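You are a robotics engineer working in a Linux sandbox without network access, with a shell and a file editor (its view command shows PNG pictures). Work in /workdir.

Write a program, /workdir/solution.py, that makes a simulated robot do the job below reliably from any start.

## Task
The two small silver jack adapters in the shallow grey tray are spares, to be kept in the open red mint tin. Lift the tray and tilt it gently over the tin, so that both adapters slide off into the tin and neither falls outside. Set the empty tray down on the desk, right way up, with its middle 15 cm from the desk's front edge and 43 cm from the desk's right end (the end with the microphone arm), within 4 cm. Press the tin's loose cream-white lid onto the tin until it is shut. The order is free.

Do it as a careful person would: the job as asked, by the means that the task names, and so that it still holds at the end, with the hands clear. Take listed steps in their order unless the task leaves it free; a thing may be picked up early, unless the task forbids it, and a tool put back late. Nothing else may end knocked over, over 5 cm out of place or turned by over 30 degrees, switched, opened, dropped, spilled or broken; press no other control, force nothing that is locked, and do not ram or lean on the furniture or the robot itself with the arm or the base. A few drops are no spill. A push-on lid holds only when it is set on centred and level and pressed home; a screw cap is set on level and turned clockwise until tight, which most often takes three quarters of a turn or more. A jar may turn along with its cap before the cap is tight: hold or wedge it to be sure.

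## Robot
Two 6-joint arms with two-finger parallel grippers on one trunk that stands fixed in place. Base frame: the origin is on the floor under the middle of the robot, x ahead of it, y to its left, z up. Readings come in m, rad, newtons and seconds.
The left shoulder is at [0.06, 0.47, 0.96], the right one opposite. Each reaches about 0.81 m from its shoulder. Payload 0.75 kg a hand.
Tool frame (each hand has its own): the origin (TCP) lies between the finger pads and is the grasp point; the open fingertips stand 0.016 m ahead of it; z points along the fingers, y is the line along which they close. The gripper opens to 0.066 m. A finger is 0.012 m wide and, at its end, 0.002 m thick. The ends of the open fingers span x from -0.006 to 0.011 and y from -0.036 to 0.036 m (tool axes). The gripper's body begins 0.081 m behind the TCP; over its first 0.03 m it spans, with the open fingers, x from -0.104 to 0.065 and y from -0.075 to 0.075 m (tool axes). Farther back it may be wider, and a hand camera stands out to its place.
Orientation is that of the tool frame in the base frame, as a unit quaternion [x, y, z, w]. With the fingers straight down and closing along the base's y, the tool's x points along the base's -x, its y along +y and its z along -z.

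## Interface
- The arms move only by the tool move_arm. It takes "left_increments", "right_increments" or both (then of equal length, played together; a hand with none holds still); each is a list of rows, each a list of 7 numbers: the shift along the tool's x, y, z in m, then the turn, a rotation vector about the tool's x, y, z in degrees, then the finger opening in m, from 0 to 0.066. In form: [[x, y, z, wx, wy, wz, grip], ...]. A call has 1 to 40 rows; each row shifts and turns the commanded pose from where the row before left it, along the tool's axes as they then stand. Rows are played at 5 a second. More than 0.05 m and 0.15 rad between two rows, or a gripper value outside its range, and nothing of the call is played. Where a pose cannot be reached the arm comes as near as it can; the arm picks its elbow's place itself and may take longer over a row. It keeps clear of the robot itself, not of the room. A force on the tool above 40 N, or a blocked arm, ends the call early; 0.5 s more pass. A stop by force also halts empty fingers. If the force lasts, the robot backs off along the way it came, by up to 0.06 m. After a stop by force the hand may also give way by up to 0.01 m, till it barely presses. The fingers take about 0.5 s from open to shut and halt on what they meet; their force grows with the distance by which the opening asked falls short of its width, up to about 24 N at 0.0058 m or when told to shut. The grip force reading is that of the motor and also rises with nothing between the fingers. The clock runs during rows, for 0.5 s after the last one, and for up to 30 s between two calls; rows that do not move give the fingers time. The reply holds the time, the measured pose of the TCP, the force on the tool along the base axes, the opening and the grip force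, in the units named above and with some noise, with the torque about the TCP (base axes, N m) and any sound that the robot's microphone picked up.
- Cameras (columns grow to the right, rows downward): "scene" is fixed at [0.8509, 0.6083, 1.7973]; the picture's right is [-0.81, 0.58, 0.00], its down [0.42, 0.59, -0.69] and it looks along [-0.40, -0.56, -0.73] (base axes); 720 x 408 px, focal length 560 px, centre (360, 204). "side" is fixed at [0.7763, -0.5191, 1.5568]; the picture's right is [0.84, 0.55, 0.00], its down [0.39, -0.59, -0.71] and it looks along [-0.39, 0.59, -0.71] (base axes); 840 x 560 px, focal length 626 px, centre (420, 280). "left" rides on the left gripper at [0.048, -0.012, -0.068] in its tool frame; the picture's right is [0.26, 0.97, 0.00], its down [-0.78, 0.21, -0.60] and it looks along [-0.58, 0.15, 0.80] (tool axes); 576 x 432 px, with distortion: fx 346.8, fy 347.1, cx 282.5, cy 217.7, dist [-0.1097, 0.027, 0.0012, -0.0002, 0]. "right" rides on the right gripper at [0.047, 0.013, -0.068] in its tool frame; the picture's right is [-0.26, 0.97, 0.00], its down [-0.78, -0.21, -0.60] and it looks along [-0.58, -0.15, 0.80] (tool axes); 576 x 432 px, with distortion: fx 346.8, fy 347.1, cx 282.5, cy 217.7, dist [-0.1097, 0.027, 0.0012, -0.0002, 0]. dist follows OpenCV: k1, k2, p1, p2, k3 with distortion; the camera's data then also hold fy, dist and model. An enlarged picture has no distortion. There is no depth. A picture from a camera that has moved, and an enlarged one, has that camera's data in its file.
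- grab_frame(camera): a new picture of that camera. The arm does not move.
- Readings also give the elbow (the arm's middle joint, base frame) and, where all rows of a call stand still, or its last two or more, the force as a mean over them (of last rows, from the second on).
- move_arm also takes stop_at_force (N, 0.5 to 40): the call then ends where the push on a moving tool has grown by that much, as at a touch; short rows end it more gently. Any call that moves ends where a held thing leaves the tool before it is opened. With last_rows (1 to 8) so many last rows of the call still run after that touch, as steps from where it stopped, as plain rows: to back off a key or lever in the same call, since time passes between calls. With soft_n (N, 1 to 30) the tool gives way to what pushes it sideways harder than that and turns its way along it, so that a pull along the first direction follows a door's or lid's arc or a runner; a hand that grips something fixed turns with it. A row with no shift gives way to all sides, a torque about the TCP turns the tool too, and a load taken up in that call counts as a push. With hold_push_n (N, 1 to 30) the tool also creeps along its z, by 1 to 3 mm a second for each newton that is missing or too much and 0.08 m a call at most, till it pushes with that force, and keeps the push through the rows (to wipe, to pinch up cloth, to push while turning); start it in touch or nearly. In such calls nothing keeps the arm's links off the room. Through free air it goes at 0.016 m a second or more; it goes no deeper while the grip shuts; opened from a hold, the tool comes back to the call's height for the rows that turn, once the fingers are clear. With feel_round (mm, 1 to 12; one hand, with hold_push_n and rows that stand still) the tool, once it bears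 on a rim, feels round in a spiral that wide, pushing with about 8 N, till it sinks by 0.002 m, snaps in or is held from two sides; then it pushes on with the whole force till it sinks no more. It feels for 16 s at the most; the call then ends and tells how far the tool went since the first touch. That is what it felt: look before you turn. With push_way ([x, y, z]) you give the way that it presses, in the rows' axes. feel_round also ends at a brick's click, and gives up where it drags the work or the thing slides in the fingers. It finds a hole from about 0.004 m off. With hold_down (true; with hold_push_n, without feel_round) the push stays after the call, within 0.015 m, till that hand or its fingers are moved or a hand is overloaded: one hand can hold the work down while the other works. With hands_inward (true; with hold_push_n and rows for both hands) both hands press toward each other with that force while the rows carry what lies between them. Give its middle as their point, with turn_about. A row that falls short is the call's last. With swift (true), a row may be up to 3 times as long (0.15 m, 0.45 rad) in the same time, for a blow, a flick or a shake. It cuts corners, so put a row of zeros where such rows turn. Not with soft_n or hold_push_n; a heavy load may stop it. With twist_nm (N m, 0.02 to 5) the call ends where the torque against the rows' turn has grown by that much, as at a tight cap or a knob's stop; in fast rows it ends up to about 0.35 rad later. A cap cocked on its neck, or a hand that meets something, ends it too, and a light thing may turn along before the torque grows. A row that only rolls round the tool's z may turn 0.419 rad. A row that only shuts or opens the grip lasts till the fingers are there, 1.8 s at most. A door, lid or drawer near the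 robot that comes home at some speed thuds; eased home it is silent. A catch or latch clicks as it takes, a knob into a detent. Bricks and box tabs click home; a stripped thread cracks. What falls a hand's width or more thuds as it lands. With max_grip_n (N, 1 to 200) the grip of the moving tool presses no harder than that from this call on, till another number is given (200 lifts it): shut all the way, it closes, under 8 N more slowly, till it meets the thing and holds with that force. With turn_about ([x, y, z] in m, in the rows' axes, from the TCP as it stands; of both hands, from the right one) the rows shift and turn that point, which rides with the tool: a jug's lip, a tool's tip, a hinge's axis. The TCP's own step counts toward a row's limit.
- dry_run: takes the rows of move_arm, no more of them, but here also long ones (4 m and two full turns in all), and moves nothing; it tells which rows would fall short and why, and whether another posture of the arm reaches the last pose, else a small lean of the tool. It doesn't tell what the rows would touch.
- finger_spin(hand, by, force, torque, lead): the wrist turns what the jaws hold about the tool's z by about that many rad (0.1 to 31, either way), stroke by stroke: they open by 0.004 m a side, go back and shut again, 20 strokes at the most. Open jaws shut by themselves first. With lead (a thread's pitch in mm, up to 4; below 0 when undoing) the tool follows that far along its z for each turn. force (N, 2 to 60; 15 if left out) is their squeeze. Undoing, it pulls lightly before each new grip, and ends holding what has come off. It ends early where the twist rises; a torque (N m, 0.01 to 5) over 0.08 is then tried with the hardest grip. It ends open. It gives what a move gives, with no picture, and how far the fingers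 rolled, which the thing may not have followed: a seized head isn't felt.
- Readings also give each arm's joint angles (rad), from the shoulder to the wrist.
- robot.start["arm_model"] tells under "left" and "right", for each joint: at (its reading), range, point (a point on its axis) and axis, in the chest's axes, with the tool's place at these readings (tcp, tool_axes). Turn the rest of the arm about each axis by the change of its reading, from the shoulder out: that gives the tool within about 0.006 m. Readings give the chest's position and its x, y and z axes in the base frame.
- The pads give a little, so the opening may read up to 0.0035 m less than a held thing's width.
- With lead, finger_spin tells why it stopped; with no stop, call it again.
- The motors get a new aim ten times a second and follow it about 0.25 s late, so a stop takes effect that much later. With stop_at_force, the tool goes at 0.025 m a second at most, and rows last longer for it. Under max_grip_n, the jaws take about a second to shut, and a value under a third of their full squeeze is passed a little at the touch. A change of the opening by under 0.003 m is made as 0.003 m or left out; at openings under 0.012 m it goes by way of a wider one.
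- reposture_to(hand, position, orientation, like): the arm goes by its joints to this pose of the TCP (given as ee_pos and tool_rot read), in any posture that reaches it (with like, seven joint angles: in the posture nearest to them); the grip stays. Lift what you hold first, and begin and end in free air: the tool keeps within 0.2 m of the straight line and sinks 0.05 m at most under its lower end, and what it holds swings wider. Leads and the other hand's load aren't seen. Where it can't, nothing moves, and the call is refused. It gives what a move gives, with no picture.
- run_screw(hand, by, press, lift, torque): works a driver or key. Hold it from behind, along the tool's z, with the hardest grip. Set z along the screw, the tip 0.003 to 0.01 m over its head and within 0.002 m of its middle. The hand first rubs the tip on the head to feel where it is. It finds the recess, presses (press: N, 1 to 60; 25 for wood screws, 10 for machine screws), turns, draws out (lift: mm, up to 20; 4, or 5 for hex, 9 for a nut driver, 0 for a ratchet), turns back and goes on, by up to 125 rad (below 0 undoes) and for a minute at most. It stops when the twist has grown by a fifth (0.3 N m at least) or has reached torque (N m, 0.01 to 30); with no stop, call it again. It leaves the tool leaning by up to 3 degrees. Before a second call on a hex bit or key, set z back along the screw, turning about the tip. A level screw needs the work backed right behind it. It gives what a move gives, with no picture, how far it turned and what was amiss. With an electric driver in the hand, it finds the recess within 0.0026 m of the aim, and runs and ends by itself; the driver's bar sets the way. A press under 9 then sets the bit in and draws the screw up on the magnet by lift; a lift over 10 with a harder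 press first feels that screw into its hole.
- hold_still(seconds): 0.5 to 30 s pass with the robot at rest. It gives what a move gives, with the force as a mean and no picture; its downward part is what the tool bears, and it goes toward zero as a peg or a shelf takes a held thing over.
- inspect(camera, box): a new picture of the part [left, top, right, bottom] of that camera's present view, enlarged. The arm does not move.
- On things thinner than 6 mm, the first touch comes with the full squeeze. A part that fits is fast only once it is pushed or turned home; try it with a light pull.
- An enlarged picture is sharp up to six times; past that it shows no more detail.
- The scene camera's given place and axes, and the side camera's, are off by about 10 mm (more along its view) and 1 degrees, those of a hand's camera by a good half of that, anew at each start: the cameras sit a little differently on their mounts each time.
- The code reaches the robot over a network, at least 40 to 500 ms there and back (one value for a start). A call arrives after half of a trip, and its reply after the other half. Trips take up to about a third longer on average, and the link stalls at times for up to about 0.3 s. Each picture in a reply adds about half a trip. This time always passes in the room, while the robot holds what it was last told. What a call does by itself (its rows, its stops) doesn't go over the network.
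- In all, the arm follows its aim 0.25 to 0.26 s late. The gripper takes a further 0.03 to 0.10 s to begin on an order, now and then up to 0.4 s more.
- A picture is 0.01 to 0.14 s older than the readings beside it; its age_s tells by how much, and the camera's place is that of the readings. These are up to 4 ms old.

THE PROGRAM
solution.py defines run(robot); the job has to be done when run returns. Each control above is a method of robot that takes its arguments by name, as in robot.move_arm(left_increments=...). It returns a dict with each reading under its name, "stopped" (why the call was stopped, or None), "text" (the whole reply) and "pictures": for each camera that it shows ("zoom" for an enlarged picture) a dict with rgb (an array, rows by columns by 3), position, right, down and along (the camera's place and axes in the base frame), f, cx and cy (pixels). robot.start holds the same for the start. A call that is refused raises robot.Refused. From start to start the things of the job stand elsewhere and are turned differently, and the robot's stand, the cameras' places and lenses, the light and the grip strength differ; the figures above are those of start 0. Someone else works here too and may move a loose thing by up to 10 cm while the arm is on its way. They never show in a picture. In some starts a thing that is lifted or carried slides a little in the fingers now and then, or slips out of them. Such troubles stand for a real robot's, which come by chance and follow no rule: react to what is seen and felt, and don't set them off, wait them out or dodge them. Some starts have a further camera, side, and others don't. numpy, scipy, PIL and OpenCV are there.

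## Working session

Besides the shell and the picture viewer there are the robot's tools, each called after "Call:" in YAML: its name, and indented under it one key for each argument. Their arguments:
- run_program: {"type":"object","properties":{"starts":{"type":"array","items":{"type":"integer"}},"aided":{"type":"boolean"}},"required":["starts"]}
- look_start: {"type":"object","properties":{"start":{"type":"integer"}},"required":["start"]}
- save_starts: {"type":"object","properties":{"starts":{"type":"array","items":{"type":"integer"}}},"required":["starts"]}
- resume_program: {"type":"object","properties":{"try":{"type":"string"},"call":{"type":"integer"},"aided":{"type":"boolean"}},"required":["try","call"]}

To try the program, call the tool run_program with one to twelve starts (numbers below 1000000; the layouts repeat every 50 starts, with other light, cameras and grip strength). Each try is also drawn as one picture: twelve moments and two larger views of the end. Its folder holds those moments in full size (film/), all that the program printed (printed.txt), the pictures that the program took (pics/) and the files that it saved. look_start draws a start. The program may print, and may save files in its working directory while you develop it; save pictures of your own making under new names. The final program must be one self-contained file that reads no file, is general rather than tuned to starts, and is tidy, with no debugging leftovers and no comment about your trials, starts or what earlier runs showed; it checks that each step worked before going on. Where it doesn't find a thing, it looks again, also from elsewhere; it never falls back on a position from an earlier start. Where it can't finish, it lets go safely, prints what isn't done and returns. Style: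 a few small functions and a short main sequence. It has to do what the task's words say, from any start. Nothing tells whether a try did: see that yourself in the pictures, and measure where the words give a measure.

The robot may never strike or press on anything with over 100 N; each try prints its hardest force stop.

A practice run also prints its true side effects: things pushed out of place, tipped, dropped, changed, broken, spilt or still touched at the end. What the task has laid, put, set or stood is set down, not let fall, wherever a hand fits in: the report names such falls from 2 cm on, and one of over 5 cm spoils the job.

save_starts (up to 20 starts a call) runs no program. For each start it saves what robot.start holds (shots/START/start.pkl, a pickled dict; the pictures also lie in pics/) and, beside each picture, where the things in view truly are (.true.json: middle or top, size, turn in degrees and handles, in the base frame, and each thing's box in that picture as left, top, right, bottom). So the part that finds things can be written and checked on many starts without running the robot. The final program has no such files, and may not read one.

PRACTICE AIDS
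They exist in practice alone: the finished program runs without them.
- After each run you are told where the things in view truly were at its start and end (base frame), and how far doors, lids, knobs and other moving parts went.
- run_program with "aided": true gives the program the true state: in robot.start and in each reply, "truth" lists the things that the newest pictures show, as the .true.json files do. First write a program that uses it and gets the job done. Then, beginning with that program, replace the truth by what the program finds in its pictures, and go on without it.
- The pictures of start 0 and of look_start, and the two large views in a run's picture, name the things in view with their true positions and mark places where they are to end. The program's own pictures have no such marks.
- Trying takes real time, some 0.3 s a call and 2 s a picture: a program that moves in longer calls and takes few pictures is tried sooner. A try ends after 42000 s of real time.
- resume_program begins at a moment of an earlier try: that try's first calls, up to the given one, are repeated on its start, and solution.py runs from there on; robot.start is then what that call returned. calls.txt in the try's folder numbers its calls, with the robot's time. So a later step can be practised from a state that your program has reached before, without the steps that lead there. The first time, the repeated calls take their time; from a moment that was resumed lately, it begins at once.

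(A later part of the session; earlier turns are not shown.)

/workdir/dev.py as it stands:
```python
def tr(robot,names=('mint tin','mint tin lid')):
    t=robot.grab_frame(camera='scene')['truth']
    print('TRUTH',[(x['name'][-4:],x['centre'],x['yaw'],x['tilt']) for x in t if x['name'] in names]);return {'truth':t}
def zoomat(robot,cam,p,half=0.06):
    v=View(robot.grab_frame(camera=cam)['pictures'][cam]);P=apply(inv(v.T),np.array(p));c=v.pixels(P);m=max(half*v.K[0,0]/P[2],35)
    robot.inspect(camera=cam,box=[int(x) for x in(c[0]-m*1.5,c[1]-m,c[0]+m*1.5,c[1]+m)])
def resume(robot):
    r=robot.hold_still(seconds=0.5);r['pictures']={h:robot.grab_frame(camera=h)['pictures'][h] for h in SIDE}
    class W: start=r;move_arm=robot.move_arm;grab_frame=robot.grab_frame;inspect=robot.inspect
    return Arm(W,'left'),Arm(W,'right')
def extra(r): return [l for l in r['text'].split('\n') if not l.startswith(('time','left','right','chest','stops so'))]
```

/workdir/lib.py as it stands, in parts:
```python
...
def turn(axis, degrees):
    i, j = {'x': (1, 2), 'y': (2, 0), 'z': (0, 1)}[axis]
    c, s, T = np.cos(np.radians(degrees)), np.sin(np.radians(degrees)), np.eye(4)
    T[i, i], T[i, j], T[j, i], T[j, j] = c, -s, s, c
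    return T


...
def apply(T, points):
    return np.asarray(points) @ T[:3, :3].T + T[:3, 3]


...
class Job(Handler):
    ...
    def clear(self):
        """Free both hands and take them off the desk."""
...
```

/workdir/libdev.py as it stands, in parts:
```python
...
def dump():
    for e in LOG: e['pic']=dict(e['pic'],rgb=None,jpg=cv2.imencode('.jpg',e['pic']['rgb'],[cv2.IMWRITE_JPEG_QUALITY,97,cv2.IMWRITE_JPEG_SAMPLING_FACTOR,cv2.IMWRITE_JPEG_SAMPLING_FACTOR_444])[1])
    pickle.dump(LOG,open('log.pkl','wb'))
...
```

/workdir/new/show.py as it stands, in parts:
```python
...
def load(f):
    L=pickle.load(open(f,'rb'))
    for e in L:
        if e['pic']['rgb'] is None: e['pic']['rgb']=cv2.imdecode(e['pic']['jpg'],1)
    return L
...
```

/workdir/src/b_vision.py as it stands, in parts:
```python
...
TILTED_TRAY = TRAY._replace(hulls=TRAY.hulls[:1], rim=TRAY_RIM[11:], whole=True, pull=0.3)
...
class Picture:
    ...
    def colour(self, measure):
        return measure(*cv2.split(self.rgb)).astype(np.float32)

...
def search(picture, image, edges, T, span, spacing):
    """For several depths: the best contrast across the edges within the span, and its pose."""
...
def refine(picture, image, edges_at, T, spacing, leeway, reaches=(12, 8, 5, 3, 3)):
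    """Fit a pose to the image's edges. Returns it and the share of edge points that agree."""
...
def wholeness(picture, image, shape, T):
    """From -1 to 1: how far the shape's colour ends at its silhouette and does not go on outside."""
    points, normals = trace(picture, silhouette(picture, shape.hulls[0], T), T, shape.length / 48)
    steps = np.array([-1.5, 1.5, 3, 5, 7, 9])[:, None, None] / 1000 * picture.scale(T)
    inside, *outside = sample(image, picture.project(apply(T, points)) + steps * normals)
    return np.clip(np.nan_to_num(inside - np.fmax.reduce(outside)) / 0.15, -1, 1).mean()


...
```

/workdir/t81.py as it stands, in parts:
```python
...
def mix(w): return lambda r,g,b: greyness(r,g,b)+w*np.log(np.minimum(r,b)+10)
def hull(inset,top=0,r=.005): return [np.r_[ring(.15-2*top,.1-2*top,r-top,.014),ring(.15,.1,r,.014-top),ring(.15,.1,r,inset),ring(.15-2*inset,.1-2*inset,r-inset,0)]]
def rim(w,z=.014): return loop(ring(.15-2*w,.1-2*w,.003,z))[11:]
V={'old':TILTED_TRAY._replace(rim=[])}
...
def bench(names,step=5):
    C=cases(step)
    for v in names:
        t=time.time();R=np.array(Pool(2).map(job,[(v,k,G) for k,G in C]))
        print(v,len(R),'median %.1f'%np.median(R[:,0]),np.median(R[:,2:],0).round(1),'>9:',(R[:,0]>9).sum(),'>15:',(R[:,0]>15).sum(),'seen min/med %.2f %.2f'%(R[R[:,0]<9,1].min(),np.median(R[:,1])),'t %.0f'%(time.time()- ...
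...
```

```bash
cd /workdir; cat > t83.py <<'E'
from t81 import *
import t81
BASE=TILTED_TRAY._replace(hulls=hull(.001),rim=rim(.0025))
V.clear();V.update({'old':TILTED_TRAY._replace(rim=[]),'base':BASE,'pull.15':BASE._replace(pull=.15),'pull.07':BASE._replace(pull=.07),'rim2':BASE._replace(rim=BASE.rim*2,pull=.15),'mix.1':BASE._replace(colour=mix(.1),pull=.15),'nowhole':BASE._replace(whole=False,pull=.07)})
def cases(step):
    rng=np.random.default_rng(2);C=[]
    for k,b in enumerate(B):
        if b['tilt']>112: continue
        hard=b['n'] in('045_start26','044_start11','045_start22')
        if b['span']>.02 and not(b['n']=='045_start26' and b['i']>26): C.append((k,b['guess']))
        for _ in range(2 if hard else 1):
            G=b['guess'].copy();rel=inv(b['tin'])@G;t=np.degrees(np.arctan2(-rel[2,1],rel[2,2]))
            G=G@turn('x',t-b['tilt']+np.clip(rng.normal(2,6),-10,16));G[:3,3]=b['c']-G[:3,2]*.007+rng.normal(0,.45*b['span'],3);C.append((k,G))
    return C
t81.cases=cases
if __name__=='__main__': bench(V)
E
time OMP_NUM_THREADS=1 python3 t83.py | cut -c1-300
```

```text
old 277 median 3.7 [-0.3  0.8  2.8] >9: 23 >15: 9 seen min/med 0.48 0.81 t 34 ['1#26:29/0.73', '15#40:13/0.70', '28#28:32/0.73', '8#86:10/0.57', '11#34:10/0.83', '11#34:9/0.58', '11#36:10/0.50', '11#36:10/0.53', '14#110:13/0.69', '19#34:10/0.77']
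base 277 median 3.6 [-0.1  1.1  2.7] >9: 14 >15: 6 seen min/med 0.38 0.73 t 40 ['1#26:29/0.52', '31#38:10/0.61', '11#34:11/0.76', '11#36:18/0.55', '19#34:10/0.73', '14#38:9/0.59', '22#57:27/0.56', '26#26:27/0.52', '26#30:27/0.52', '26#32:15/0.63']
pull.15 277 median 3.6 [-0.1  1.1  2.7] >9: 12 >15: 6 seen min/med 0.38 0.73 t 41 ['1#26:29/0.52', '11#34:11/0.76', '11#36:18/0.55', '19#34:10/0.73', '14#38:9/0.59', '22#57:27/0.56', '26#30:27/0.52', '26#32:15/0.63', '26#32:10/0.73', '26#44:15/0.55']
pull.07 277 median 3.7 [-0.1  1.1  2.7] >9: 12 >15: 6 seen min/med 0.38 0.73 t 41 ['1#26:18/0.58', '11#34:11/0.76', '19#34:9/0.74', '14#38:9/0.59', '22#57:27/0.56', '26#30:27/0.52', '26#32:15/0.63', '26#32:10/0.73', '26#40:30/0.43', '26#44:15/0.55']
rim2 277 median 3.3 [0.2 1.  2.4] >9: 13 >15: 5 seen min/med 0.31 0.72 t 46 ['1#26:29/0.40', '11#34:11/0.71', '11#34:15/0.50', '11#36:18/0.56', '19#34:10/0.75', '4#63:9/0.73', '14#38:9/0.59', '24#30:39/0.41', '26#32:10/0.70', '26#32:10/0.70']
mix.1 277 median 3.7 [0.  0.8 2.7] >9: 15 >15: 4 seen min/med 0.40 0.74 t 42 ['1#26:14/0.68', '8#86:9/0.61', '8#90:9/0.69', '11#34:11/0.77', '11#34:12/0.47', '19#34:10/0.78', '14#38:9/0.60', '21#54:10/0.70', '22#57:26/0.56', '26#30:28/0.53']
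nowhole 277 median 3.9 [-0.1  1.4  2.8] >9: 19 >15: 7 seen min/med 0.38 0.74 t 41 ['1#26:13/0.61', '31#28:9/0.59', '11#34:11/0.76', '11#36:18/0.55', '19#34:10/0.77', '14#30:11/0.66', '14#30:9/0.66', '22#57:19/0.57', '23#32:10/0.63', '23#34:15/0.63']
real	4m46.080s
user	9m18.988s
sys	0m4.570s
```

```bash
cd /workdir; cat > t84.py <<'E'
from t83 import *
def cands(picture,shape,guess,span,turns,nd,keep,reaches):
    image, spacing = picture.colour(shape.colour), shape.length / 12
    leeway=(0.03, 0.03, 0.03, .08,.08,.08)
    edges_at = partial(outline, picture, shape.hulls[0], shape.rim)
    starts = [start for T in (guess @ turn('x', angle) for angle in turns) for start in search(picture, image, edges_at(T), T, span, spacing)]
    starts = sorted(starts, key=lambda start: -start[0])[:keep]
    fits=[refine(picture, image, edges_at, T, spacing / 4, leeway,reaches) for _, T in starts]
    return [(T,s,wholeness(picture,image,shape,T)) for T,s in fits]
M={'a':(BASE,None,(-10,0,10,20),28,(12,8,5,3,3)),'b':(BASE,.03,(-10,0,10,20),28,(12,8,5,3,3)),'c':(BASE,None,(-10,-5,0,5,10,15,20),28,(12,8,5,3,3)),'d':(BASE,None,(-10,0,10,20),28,(24,16,12,8,5,3,3)),'e':(BASE._replace(colour=mix(.1)),None,(-10,0,10,20),28,(24,16,12,8,5,3,3))}
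def job2(a):
    m,k,G=a;b=B[k];S,span,turns,keep,reaches=M[m]
    return [(1000*norm(apply(T,(0,0,.007))-b['c']),s,w,norm((T-G)[:3,3])/b['span']) for T,s,w in cands(pic(b),S,G,span or b['span'],turns,7,keep,reaches)]
if __name__=='__main__':
    C=cases(1);R={m:np.array(Pool(2).map(job2,[(m,k,G) for k,G in C])) for m in M};pickle.dump(R,open('v/t84.pkl','wb'))
E
time OMP_NUM_THREADS=1 python3 t84.py; cat > t85.py <<'E'
import pickle,numpy as np
R=pickle.load(open('v/t84.pkl','rb'))
for m,A in R.items():
    print(m,'no good candidate',(A[...,0].min(1)>9).sum())
    for keep in(16,28):
      out=[]
      for ww,pull in((1,.3),(1,.1),(1,.03),(.5,.1),(.5,.03),(.25,.03),(0,.03)):
        X=A[:,:keep];k=(X[...,1]+ww*X[...,2]-pull*X[...,3]**2).argmax(1);e=X[np.arange(len(X)),k]
        out.append(f'w{ww} p{pull}: {(e[:,0]>9).sum()}/{(e[:,0]>15).sum()}')
      print('  ',keep,' | '.join(out))
E
python3 t85.py
```

```text
a no good candidate 5
   16 w1 p0.3: 14/6 | w1 p0.1: 12/6 | w1 p0.03: 12/6 | w0.5 p0.1: 11/5 | w0.5 p0.03: 10/5 | w0.25 p0.03: 12/4 | w0 p0.03: 21/7
   28 w1 p0.3: 14/6 | w1 p0.1: 11/5 | w1 p0.03: 11/5 | w0.5 p0.1: 10/4 | w0.5 p0.03: 10/5 | w0.25 p0.03: 12/4 | w0 p0.03: 23/8
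b no good candidate 6
   16 w1 p0.3: 13/5 | w1 p0.1: 14/5 | w1 p0.03: 15/6 | w0.5 p0.1: 12/3 | w0.5 p0.03: 13/5 | w0.25 p0.03: 13/3 | w0 p0.03: 21/4
   28 w1 p0.3: 13/5 | w1 p0.1: 13/4 | w1 p0.03: 14/5 | w0.5 p0.1: 11/2 | w0.5 p0.03: 13/5 | w0.25 p0.03: 13/3 | w0 p0.03: 23/5
c no good candidate 6
   16 w1 p0.3: 19/9 | w1 p0.1: 16/8 | w1 p0.03: 16/7 | w0.5 p0.1: 15/8 | w0.5 p0.03: 14/7 | w0.25 p0.03: 14/7 | w0 p0.03: 21/10
   28 w1 p0.3: 18/7 | w1 p0.1: 15/6 | w1 p0.03: 15/5 | w0.5 p0.1: 14/6 | w0.5 p0.03: 13/5 | w0.25 p0.03: 13/5 | w0 p0.03: 21/8
d no good candidate 2
   16 w1 p0.3: 13/2 | w1 p0.1: 12/2 | w1 p0.03: 12/2 | w0.5 p0.1: 8/1 | w0.5 p0.03: 9/2 | w0.25 p0.03: 10/2 | w0 p0.03: 15/3
   28 w1 p0.3: 13/2 | w1 p0.1: 13/3 | w1 p0.03: 13/3 | w0.5 p0.1: 8/1 | w0.5 p0.03: 10/3 | w0.25 p0.03: 11/3 | w0 p0.03: 16/3
e no good candidate 2
   16 w1 p0.3: 12/3 | w1 p0.1: 11/3 | w1 p0.03: 10/3 | w0.5 p0.1: 9/2 | w0.5 p0.03: 9/3 | w0.25 p0.03: 9/3 | w0 p0.03: 11/4
   28 w1 p0.3: 11/2 | w1 p0.1: 10/2 | w1 p0.03: 10/3 | w0.5 p0.1: 8/1 | w0.5 p0.03: 8/2 | w0.25 p0.03: 8/2 | w0 p0.03: 9/2
real	6m46.323s
user	13m13.580s
sys	0m3.295s
```

```bash
cd /workdir; ls; wc -l src/*; cat mk.sh; cat ed.py
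```

```text
cal.pkl
core.py
dev.py
e1.py
ed.py
exp1.py
exp2.py
exp3.py
exp4.py
kin.py
kin0.py
lay.py
lib.py
libdev.py
marks.pkl
mk.sh
moves.txt
new
pick.py
pics
pours.py
poursim.py
runs
scan.py
sheet.py
shots
show.py
showlog.py
solution.py
src
src_v1
src_v2
src_v3
src_v4
src_v5
start0
t1.py
t10.py
t11.py
t12.py
t13.py
t14.py
t15.py
t16.py
t17.py
t18.py
t19.py
t2.py
t20.py
t21.py
t22.py
t23.py
t24.py
t25.py
t26.py
t27.py
t28.py
t29.py
t3.py
t30.py
t31.py
t32.py
t33.py
t34.py
t35.py
t36.py
t37.py
t38.py
t38b.py
t39.py
t4.py
t40.py
t41.py
t42.py
t43.py
t44.py
t45.py
t46.py
t47.py
t48.py
t49.py
t5.py
t50.py
t51.py
t52.py
t53.py
t54.py
t55.py
t56.py
t57.py
t58.py
t59.py
t6.py
t60.py
t61.py
t62.py
t63.py
t64.py
t65.py
t66.py
t67.py
t68.py
t69.py
t7.py
t70.py
t72.py
t73.py
t74.py
t75.py
t76.py
t77.py
t78.py
t79.py
t8.py
t80.py
t81.py
t82.py
t83.py
t84.py
t85.py
t9.py
tab.py
trace.txt
v
vis.py
  103 src/a_geometry.py
  297 src/b_vision.py
  255 src/c_arm.py
  155 src/d_steps.py
   33 src/dev.py
  382 src/e_job.py
   14 src/exp10.py
   12 src/exp11.py
   38 src/exp12.py
   14 src/exp13.py
    8 src/exp14.py
   13 src/exp5.py
   10 src/exp6.py
   27 src/exp7.py
   28 src/exp8.py
   16 src/exp9.py
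   89 src/log.py
  101 src/tmp13.py
 1595 total
#!/bin/bash
cd /workdir; cat src/[a-z]_*.py > lib.py
if [ -n "$1" ]; then cat lib.py src/dev.py src/$1.py > solution.py; else cp lib.py solution.py; fi
cat lib.py src/dev.py > libdev.py
python3 -c "import solution"
def sub(f,a,b):
    f='/workdir/src/'+f
    s=open(f).read(); assert s.count(a)==1,(f,a,s.count(a)); open(f,'w').write(s.replace(a,b))
```

```bash
cd /workdir; cat src/a_geometry.py src/b_vision.py
```

```text
"""Pour two jack adapters from a tray into a tin, set the tray down and shut the tin.

Poses are 4 x 4 matrices in the base frame, lengths are in metres and angles in degrees.
A thing's frame lies in the middle of its underside, with x along its length.
"""
from collections import namedtuple
from contextlib import suppress
from functools import partial
from itertools import product

import cv2
import numpy as np
from numpy.linalg import inv, norm
from scipy.ndimage import binary_opening, gaussian_filter1d
from scipy.spatial.distance import cdist
from scipy.spatial.transform import Rotation


class Trouble(Exception):
    """A step did not work."""


# ---------------------------------------------------------------- poses

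def frame(rotation=np.eye(3), position=(0, 0, 0)):
    T = np.eye(4)
    T[:3, :3], T[:3, 3] = rotation, position
    return T


def shift(x=0.0, y=0.0, z=0.0):
    return frame(position=(x, y, z))


def turn(axis, degrees):
    i, j = {'x': (1, 2), 'y': (2, 0), 'z': (0, 1)}[axis]
    c, s, T = np.cos(np.radians(degrees)), np.sin(np.radians(degrees)), np.eye(4)
    T[i, i], T[i, j], T[j, i], T[j, j] = c, -s, s, c
    return T


def twist(vector):
    """The pose of a shift and a rotation vector (rad), given as six numbers."""
    return frame(Rotation.from_rotvec(vector[3:]).as_matrix(), vector[:3])


def apply(T, points):
    return np.asarray(points) @ T[:3, :3].T + T[:3, 3]


def rotation_vector(T):
    return Rotation.from_matrix(T[:3, :3]).as_rotvec()


def heading(T):
    return np.degrees(np.arctan2(T[1, 0], T[0, 0]))


def tilt(T):
    return np.degrees(np.arccos(min(T[2, 2], 1)))


def level(T):
    return shift(*T[:3, 3]) @ turn('z', heading(T))


def apart(A, B):
    return norm((A - B)[:2, 3])


def facing(T, like):
    """T or T turned by half a turn, whichever heads more like the other pose."""
    return T if T[:2, 0] @ like[:2, 0] >= 0 else T @ turn('z', 180)


def reread(goal, before, now):
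    """A goal shifted by the gap between two readings of a thing, unless that has been moved."""
    return shift(*(now - before)[:3, 3]) @ goal if apart(before, now) < 0.045 else goal


def hand(x, y, z, yaw=0, lean=0):
    """A tool pose with the fingers down, their tips leaning toward the heading yaw."""
    return shift(x, y, z) @ turn('z', yaw) @ turn('y', 180 - lean)


def pinch(x, y, z, yaw, lean):
    """Like hand, for the point between the pads' ends."""
    return hand(x, y, z, yaw, lean) @ shift(z=-0.012)


def hover(T):
    """The tool pose from which a grasp is begun and to which the hand withdraws."""
    return shift(z=0.035) @ T @ shift(z=-0.02)


def between(A, B, stride):
    """Poses from A (left out) to B, at most a stride apart; a radian counts as 0.22 m."""
    way, swing = (B - A)[:3, 3], rotation_vector(inv(A) @ B)
    count = int(max(norm(way), 0.22 * norm(swing)) / stride) + 1
    return [shift(*way * t) @ A @ twist(np.r_[0, 0, 0, swing * t])
            for t in np.arange(1, count + 1) / count]


# ---------------------------------------------------------------- seeing

def redness(r, g, b):
    return (r - 1.6 * g + 0.6 * np.minimum(b, g)) / (r + 25)


def greyness(r, g, b):
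    return (np.minimum(r, b) + 1) / (np.maximum(r, b) + 15)


def whiteness(r, g, b):
    return b / 255


def woodiness(r, g, b):
    return (r - b) / 255


def darkness(r, g, b):
    return -np.log(r + 40)


def ring(length, width, radius, z):
    """The corner points of a level rectangle with rounded corners."""
    angles = np.radians([a + 90 * k for k in range(4) for a in (0, 30, 60, 90)])
    corners = np.repeat([[1, 1], [-1, 1], [-1, -1], [1, -1]], 4, 0)
    middles = corners * [length / 2 - radius, width / 2 - radius]
    return np.c_[middles + radius * np.c_[np.cos(angles), np.sin(angles)], np.full(16, z)]


def loop(points):
    """The edges from each of the points to the next."""
    return list(zip(points, np.roll(points, -1, 0)))


# A shape stands out by a colour measure along the silhouette of one of its hulls, and along the
# inner edges of its rim. The tray has four hulls, since its long and its short outer walls may
# each be lit or dark. The colour of a whole shape ends at its silhouette. A pull favours poses
# near the guess.
Shape = namedtuple('Shape', 'name length width height colour hulls rim whole pull',
                   defaults=[[], False, 0])
TRAY_RIM = loop(ring(0.145, 0.095, 0.003, 0.014))
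TIN = Shape('tin', 0.065, 0.05, 0.07, redness,
            [np.r_[ring(0.065, 0.05, 0.003, 0), ring(0.065, 0.05, 0.003, 0.07)]])
SHADED_TIN = TIN._replace(rim=loop(ring(0.061, 0.046, 0.001, 0.07)), whole=True)
LID = Shape('lid', 0.068, 0.053, 0.012, whiteness, [ring(0.068, 0.053, 0.003, 0.012)])
TRAY = Shape('tray', 0.15, 0.1, 0.014, greyness,
             [np.r_[ring(0.15, 0.1, 0.005, 0.014), ring(length, width, 0.005, 0)]
              for length, width in product((0.15, 0.1), (0.1, 0.05))], pull=0.04)
ADAPTER = Shape('adapter', 0.046, 0.007, 0.009, greyness, [ring(0.046, 0.008, 0.002, 0.005)])
TILTED_TRAY = TRAY._replace(hulls=TRAY.hulls[:1], rim=TRAY_RIM[11:], whole=True, pull=0.3)
HELD_LID = LID._replace(hulls=[np.vstack([  # from so near, its rounded edges matter
    ring(0.068 - 2 * inset, 0.053 - 2 * inset, 0.003 - inset, 0.006 + z * side)
    for inset, z in ((0, 0.0033), (0.0008, 0.0052), (0.0027, 0.006)) for side in (-1, 1)])])
ROUND_LID = np.r_[ring(0.072, 0.057, 0.003, -0.002), ring(0.072, 0.057, 0.003, 0.014)]
TRAY_WALL, TRAY_FLOOR, TIN_WALL = 0.0025, 0.0035, 0.002


class Picture:
    """A camera's picture with its lens and its pose."""

    def __init__(self, data):
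        self.rgb = cv2.GaussianBlur(data['rgb'].astype(np.float32), (0, 0), 0.7)
        axes = np.array([data['right'], data['down'], data['along']]).T
        self.pose = frame(Rotation.from_matrix(axes).as_matrix(), data['position'])
        self.focal = np.array([data['f'], data.get('fy', data['f'])])
        self.centre = np.array([data['cx'], data['cy']]) - 0.5
        self.distortion = data.get('dist', np.zeros(5))

    def colour(self, measure):
        return measure(*cv2.split(self.rgb)).astype(np.float32)

    def project(self, points):
        x, y, z = np.moveaxis(apply(inv(self.pose), points), -1, 0)
        x, y = np.clip([x, y] / np.maximum(z, 1e-6), -1.5, 1.5)
        k1, k2, p1, p2, _ = self.distortion
        r = x * x + y * y
        gain = 1 + k1 * r + k2 * r * r + 2 * (p1 * y + p2 * x)
        return np.stack([x * gain + p2 * r, y * gain + p1 * r], -1) * self.focal + self.centre

    def scale(self, T):
        """Pixels per metre at a pose."""
        return self.focal[0] / max((inv(self.pose) @ T)[2, 3], 0.05)


def sample(image, pixels):
    """The image's values at a grid of pixels; NaN outside the image."""
    return cv2.remap(image, pixels.astype(np.float32), None, cv2.INTER_LINEAR,
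                     borderValue=(np.nan,) * 3)


def overhead(picture, measure, plane, xs, ys):
    """A colour measure as seen from above on a plane, with a row for each x."""
    grid = np.stack([*np.meshgrid(xs, ys, indexing='ij'), np.zeros((len(xs), len(ys)))], -1)
    return sample(picture.colour(measure), picture.project(apply(plane, grid)))


def silhouette(picture, hull, T):
    """The edges that bound a hull in the picture, as pairs of points in its own frame."""
    pixels = picture.project(apply(T, hull)).astype(np.float32)
    return loop(hull[cv2.convexHull(pixels, returnPoints=False).ravel()])


def outline(picture, hull, rim, T):
    return silhouette(picture, hull, T) + rim


def tray_edges(picture, T):
    """Where the tray's foot and its bright rim may stand out."""
    foot = [(a, b) for a, b in silhouette(picture, TRAY.hulls[0], T) if a[2] + b[2] == 0]
    return foot + outline(picture, ring(0.15, 0.1, 0.005, 0.014), TRAY_RIM, T)


def trace(picture, edges, T, spacing):
    """Points along the edges and the outward normal of each in the picture."""
    points, ways = [], []
    for a, b in edges:
        count = round(norm(b - a) / spacing)
        points += [a + (b - a) * (k + 0.5) / count for k in range(count)]
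        ways += [b - a] * count
    points, ways = np.array(points), np.array(ways)
    way = picture.project(apply(T, points + 0.01 * ways)) - picture.project(apply(T, points))
    return points, way[:, ::-1] * [1, -1] / (norm(way, axis=1, keepdims=True) + 1e-9)


def search(picture, image, edges, T, span, spacing):
    """For several depths: the best contrast across the edges within the span, and its pose."""
    steps = np.linspace(-span, span, 17)
    points, normals = trace(picture, edges, T, spacing)
    normals = normals * max(0.1 * span * picture.scale(T), 2)
    for depth in np.linspace(-1.2 * span, 1.2 * span, 7):
        shifts = np.array(list(product(steps, steps, [depth]))) @ picture.pose[:3, :3].T
        pixels = picture.project(apply(T, points) + shifts[:, None])
        contrast = sample(image, pixels - normals) - sample(image, pixels + normals)
        scores = np.clip(np.nan_to_num(contrast), -0.2, 0.2).mean(1)
        yield scores.max(), shift(*shifts[scores.argmax()]) @ T


def nearest_edges(image, pixels, normals, reach):
    """Where the image falls most steeply along each normal, and how far to trust that."""
    steps = np.arange(-reach - 3, reach + 3.1, 0.5)
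    profiles = sample(image, pixels[:, None] + steps[:, None] * normals[:, None])
    slopes = np.nan_to_num(-2 * gaussian_filter1d(profiles, 1.5, order=1, mode='nearest'))
    k = 6 + np.argmax(slopes[:, 6:-6] * (1 - 0.4 * (steps[6:-6] / reach) ** 2), 1)
    a, b, c = (slopes[np.arange(len(k)), k + i] for i in (-1, 0, 1))
    offsets = steps[k] + np.clip(0.25 * (a - c) / np.minimum(a - 2 * b + c, -1e-9), -0.5, 0.5)
    return pixels + offsets[:, None] * normals, (b > 0.015) * np.clip(b / 0.05, 0, 1)


def refine(picture, image, edges_at, T, spacing, leeway, reaches=(12, 8, 5, 3, 3)):
    """Fit a pose to the image's edges. Returns it and the share of edge points that agree."""
    prior, x = np.diag(np.array(leeway) ** -2.0), np.zeros(6)
    for reach in reaches:
        points, normals = trace(picture, edges_at(T @ twist(x)), T @ twist(x), spacing)
        pixels = picture.project(apply(T @ twist(x), points))
        found, trust = nearest_edges(image, pixels, normals, reach)

        def misfit(x):
            return ((picture.project(apply(T @ twist(x), points)) - found) * normals).sum(1)

        for _ in range(4):
            r = misfit(x)
            J = np.array([(misfit(x + 1e-5 * e) - r) / 1e-5 for e in np.eye(6)])
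            weighted = J * trust / (1 + (4 * r / reach) ** 2) ** 2 / (reach / 2) ** 2
            x = x - np.linalg.solve(weighted @ J.T + prior, weighted @ r + prior @ x)
    return T @ twist(x), np.mean(trust / (1 + (misfit(x) / 1.5) ** 4))


def wholeness(picture, image, shape, T):
    """From -1 to 1: how far the shape's colour ends at its silhouette and does not go on outside."""
    points, normals = trace(picture, silhouette(picture, shape.hulls[0], T), T, shape.length / 48)
    steps = np.array([-1.5, 1.5, 3, 5, 7, 9])[:, None, None] / 1000 * picture.scale(T)
    inside, *outside = sample(image, picture.project(apply(T, points)) + steps * normals)
    return np.clip(np.nan_to_num(inside - np.fmax.reduce(outside)) / 0.15, -1, 1).mean()


def fit(picture, shape, guess, span=0.02, turns=(0,), axis='z', sway=0.08, hidden=None):
    """The pose of a shape near a guess, and the share of its outline that is seen there.

    The guess is shifted by up to the span and turned about the axis by each of the turns.
    What lies behind the hull of the hidden points is left out.
    """
    image, spacing = picture.colour(shape.colour), shape.length / 12
    leeway, fits = (0.03, 0.03, 0.03, sway, sway, sway), []
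    if hidden is not None:
        cv2.fillConvexPoly(image, cv2.convexHull(np.int32(picture.project(hidden))), np.nan)
    for hull in shape.hulls:
        edges_at = partial(outline, picture, hull, shape.rim)
        starts = [start for T in (guess @ turn(axis, angle) for angle in turns)
                  for start in search(picture, image, edges_at(T), T, span, spacing)]
        starts = sorted(starts, key=lambda start: -start[0])[:4 + 3 * len(turns[:4])]
        fits += [refine(picture, image, edges_at, T, spacing / 4, leeway) for _, T in starts]
    if shape is TRAY:
        image, edges_at = picture.colour(whiteness), partial(tray_edges, picture)
        fits = [refine(picture, image, edges_at, T, spacing / 4, leeway, (5, 3, 3)) for T, _ in fits]
    merits = [seen + shape.whole * wholeness(picture, image, shape, T)
              - shape.pull * (norm((T - guess)[:3, 3]) / span) ** 2 for T, seen in fits]
    return fits[np.argmax(merits)]


def spot(picture, shape, near, radius):
    """The likeliest pose of a shape that stands in the plane of near, within a radius of it."""
    cell, hull = 0.003, shape.hulls[0]
    steps, height = np.arange(-radius - 0.1, radius + 0.1, cell), hull[:, 2].mean()
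    plane = shift(*near[:3, 3]) @ shift(z=height)
    image = overhead(picture, shape.colour, plane, steps, steps)
    unseen = np.isnan(image) | (np.hypot(steps[:, None], steps) > radius)
    image = np.nan_to_num(image, nan=np.nanmedian(np.r_[image.ravel(), 0]))
    ray, grid, best = (plane - picture.pose)[:3, 3], np.mgrid[-40:41, -40:41], (-np.inf, near)
    for angle in range(0, 180, 10):
        corners = apply(turn('z', angle), hull) - np.outer(hull[:, 2] - height, ray / ray[2])
        polygon = cv2.convexHull(np.int32(corners[:, 1::-1] / cell + 40.5))
        inside = cv2.fillConvexPoly(np.zeros((81, 81)), polygon, 1)
        rim = cv2.dilate(inside, np.ones((9, 9))) - inside
        x, y = np.tensordot(turn('z', -angle)[:2, :2] / [[shape.length], [shape.width]], grid, 1)
        masks = [inside] + [rim * (a > np.abs(b)) for a, b in ((x, y), (-x, y), (y, x), (-y, x))]
        middle, *sides = (cv2.filter2D(image, -1, mask / mask.sum()) for mask in masks)
        score = np.where(unseen, -np.inf, 2 * middle - np.mean(sides, 0) - np.max(sides, 0))
        i, j = np.unravel_index(score.argmax(), score.shape)
        if score[i, j] > best[0]:
            best = score[i, j], shift(*near[:3, 3]) @ shift(steps[i], steps[j]) @ turn('z', angle)
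    return facing(best[1], near)


def spot_bar(picture, shape, near, radius):
    """Like spot, for a small bright bar that has bare wood all round it."""
    steps, origin = np.arange(-radius - 0.04, radius + 0.04, 0.001), shift(*near[:3, 3])
    image, wood = (np.nan_to_num(overhead(picture, measure, origin @ shift(z=0.005), steps, steps))
                   for measure in (shape.colour, woodiness))
    bars = np.uint8(cv2.morphologyEx(image, cv2.MORPH_TOPHAT, np.ones((21, 21))) > 0.15)
    bars = cv2.morphologyEx(bars, cv2.MORPH_CLOSE, np.ones((5, 5)))
    for contour in cv2.findContours(bars, cv2.RETR_EXTERNAL, cv2.CHAIN_APPROX_NONE)[0]:
        middle, sides, angle = cv2.minAreaRect(contour)
        y, x = steps[0] + 0.001 * np.array(middle)
        if 38 < max(sides) < 56 and 5 < min(sides) < 14 and np.hypot(x, y) < radius:
            box = np.int32(cv2.boxPoints((middle, np.add(sides, 16), angle)))
            rim = cv2.polylines(np.zeros_like(bars), [box], True, 1) > 0
            inside = cv2.fillPoly(np.zeros_like(bars), [contour], 1) > 0
            bare = (wood[rim] > 0.2) & (image[rim] < 0.64)
            if np.percentile(image[inside], 80) > 0.68 and bare.mean() > 0.75:
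                angle = 90 * (sides[0] > sides[1]) - angle
                return facing(origin @ shift(x, y) @ turn('z', angle), near)
    raise Trouble(f'no {shape.name} is seen on the desk')


def desk_corner(picture, tray):
    """The desk's front right corner, x pointing away, seen in the plane that the tray lies on."""
    xs, ys, edges = np.arange(-0.35, 0.3, 0.002), np.arange(-0.35, 0.1, 0.002), []
    for angle in np.arange(-9, 9.1, 0.5):
        plane = tray @ turn('z', angle - heading(tray))
        green = overhead(picture, lambda r, g, b: g, plane, xs, ys)
        wood = overhead(picture, woodiness, plane, xs, ys) > 0.2
        rise = np.nan_to_num((green[4:] - green[:-4]) * wood[4:]).mean(1)
        edges.append((rise.max(), plane @ shift(xs[2 + rise.argmax()])))
    rise, front = max(edges, key=lambda edge: edge[0])
    xs, ys = np.arange(0.01, 0.035, 0.002), np.arange(-0.75, 0, 0.002)
    strip = overhead(picture, redness, front, xs, ys).mean(0)
    end = binary_opening(strip > 0.55 * np.percentile(np.nan_to_num(strip), 90), np.ones(5)).argmax()
    if rise < 20 or end < 6 or np.isnan(strip[end - 6]):
        raise Trouble('the edges of the desk are not seen')
    return front @ shift(y=ys[end] - 0.01)  # the end is seen a little short


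def adapters_along(picture, tray):
    """The x of the adapter toward the tray's -y and of the other one; None if it is empty."""
    xs, ys = np.arange(-0.066, 0.066, 0.001), np.arange(-0.046, 0.046, 0.001)
    image = np.nan_to_num(overhead(picture, darkness, tray @ shift(z=0.008), xs, ys))
    lines = np.uint8(cv2.morphologyEx(image, cv2.MORPH_TOPHAT, np.ones((9, 9))) > 0.13)
    blob = cv2.morphologyEx(lines, cv2.MORPH_CLOSE, np.ones((9, 9)), borderValue=0)
    blob = cv2.morphologyEx(blob, cv2.MORPH_OPEN, np.ones((5, 5)), borderValue=0)
    x = xs[np.nonzero(blob.T)[1]]
    return [half.mean() for half in np.array_split(x, 2)] if len(x) > 80 else None


def dark_rings(picture, tin):
    """How many dark rings of adapters are seen on the tin's floor; each shows two or three."""
    xs, ys = np.arange(-0.03, 0.03, 0.0005), np.arange(-0.022, 0.022, 0.0005)
    image = overhead(picture, lambda r, g, b: -np.log(b + 40), tin @ shift(z=0.008), xs, ys)
    lines = cv2.morphologyEx(np.nan_to_num(image), cv2.MORPH_TOPHAT, np.ones((5, 1))) > 0.2
    lines = cv2.morphologyEx(np.uint8(lines), cv2.MORPH_OPEN, np.ones((1, 3)))
    return cv2.connectedComponents(cv2.dilate(lines, np.ones((3, 3))))[0] - 1


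def red_unchanged(before, after):
    """The share of a picture's red pixels that are about as bright in a later one."""
    change = np.log((after.rgb[..., 0] + 10) / (before.rgb[..., 0] + 10))
    return np.mean(np.abs(change[before.colour(redness) > 0.3]) < 0.3)


def finger_edges(opening):
    """The edges of both fingers' ends that a hand's camera sees, in the tool frame."""
    corners = np.array([[10.7, 9.3, -1.1], [6.2, 1.9, 18.9], [6.2, -0.1, 18.9],
                        [-3.4, -0.1, 18.9], [-10.8, 1.9, -1.1]]) / 1000 + [0, opening / 2, 0]
    edges = [(corners[i + 1], corners[i]) for i in (0, 2, 3)]
    return edges + [(b * [1, -1, 1], a * [1, -1, 1]) for a, b in edges]
```

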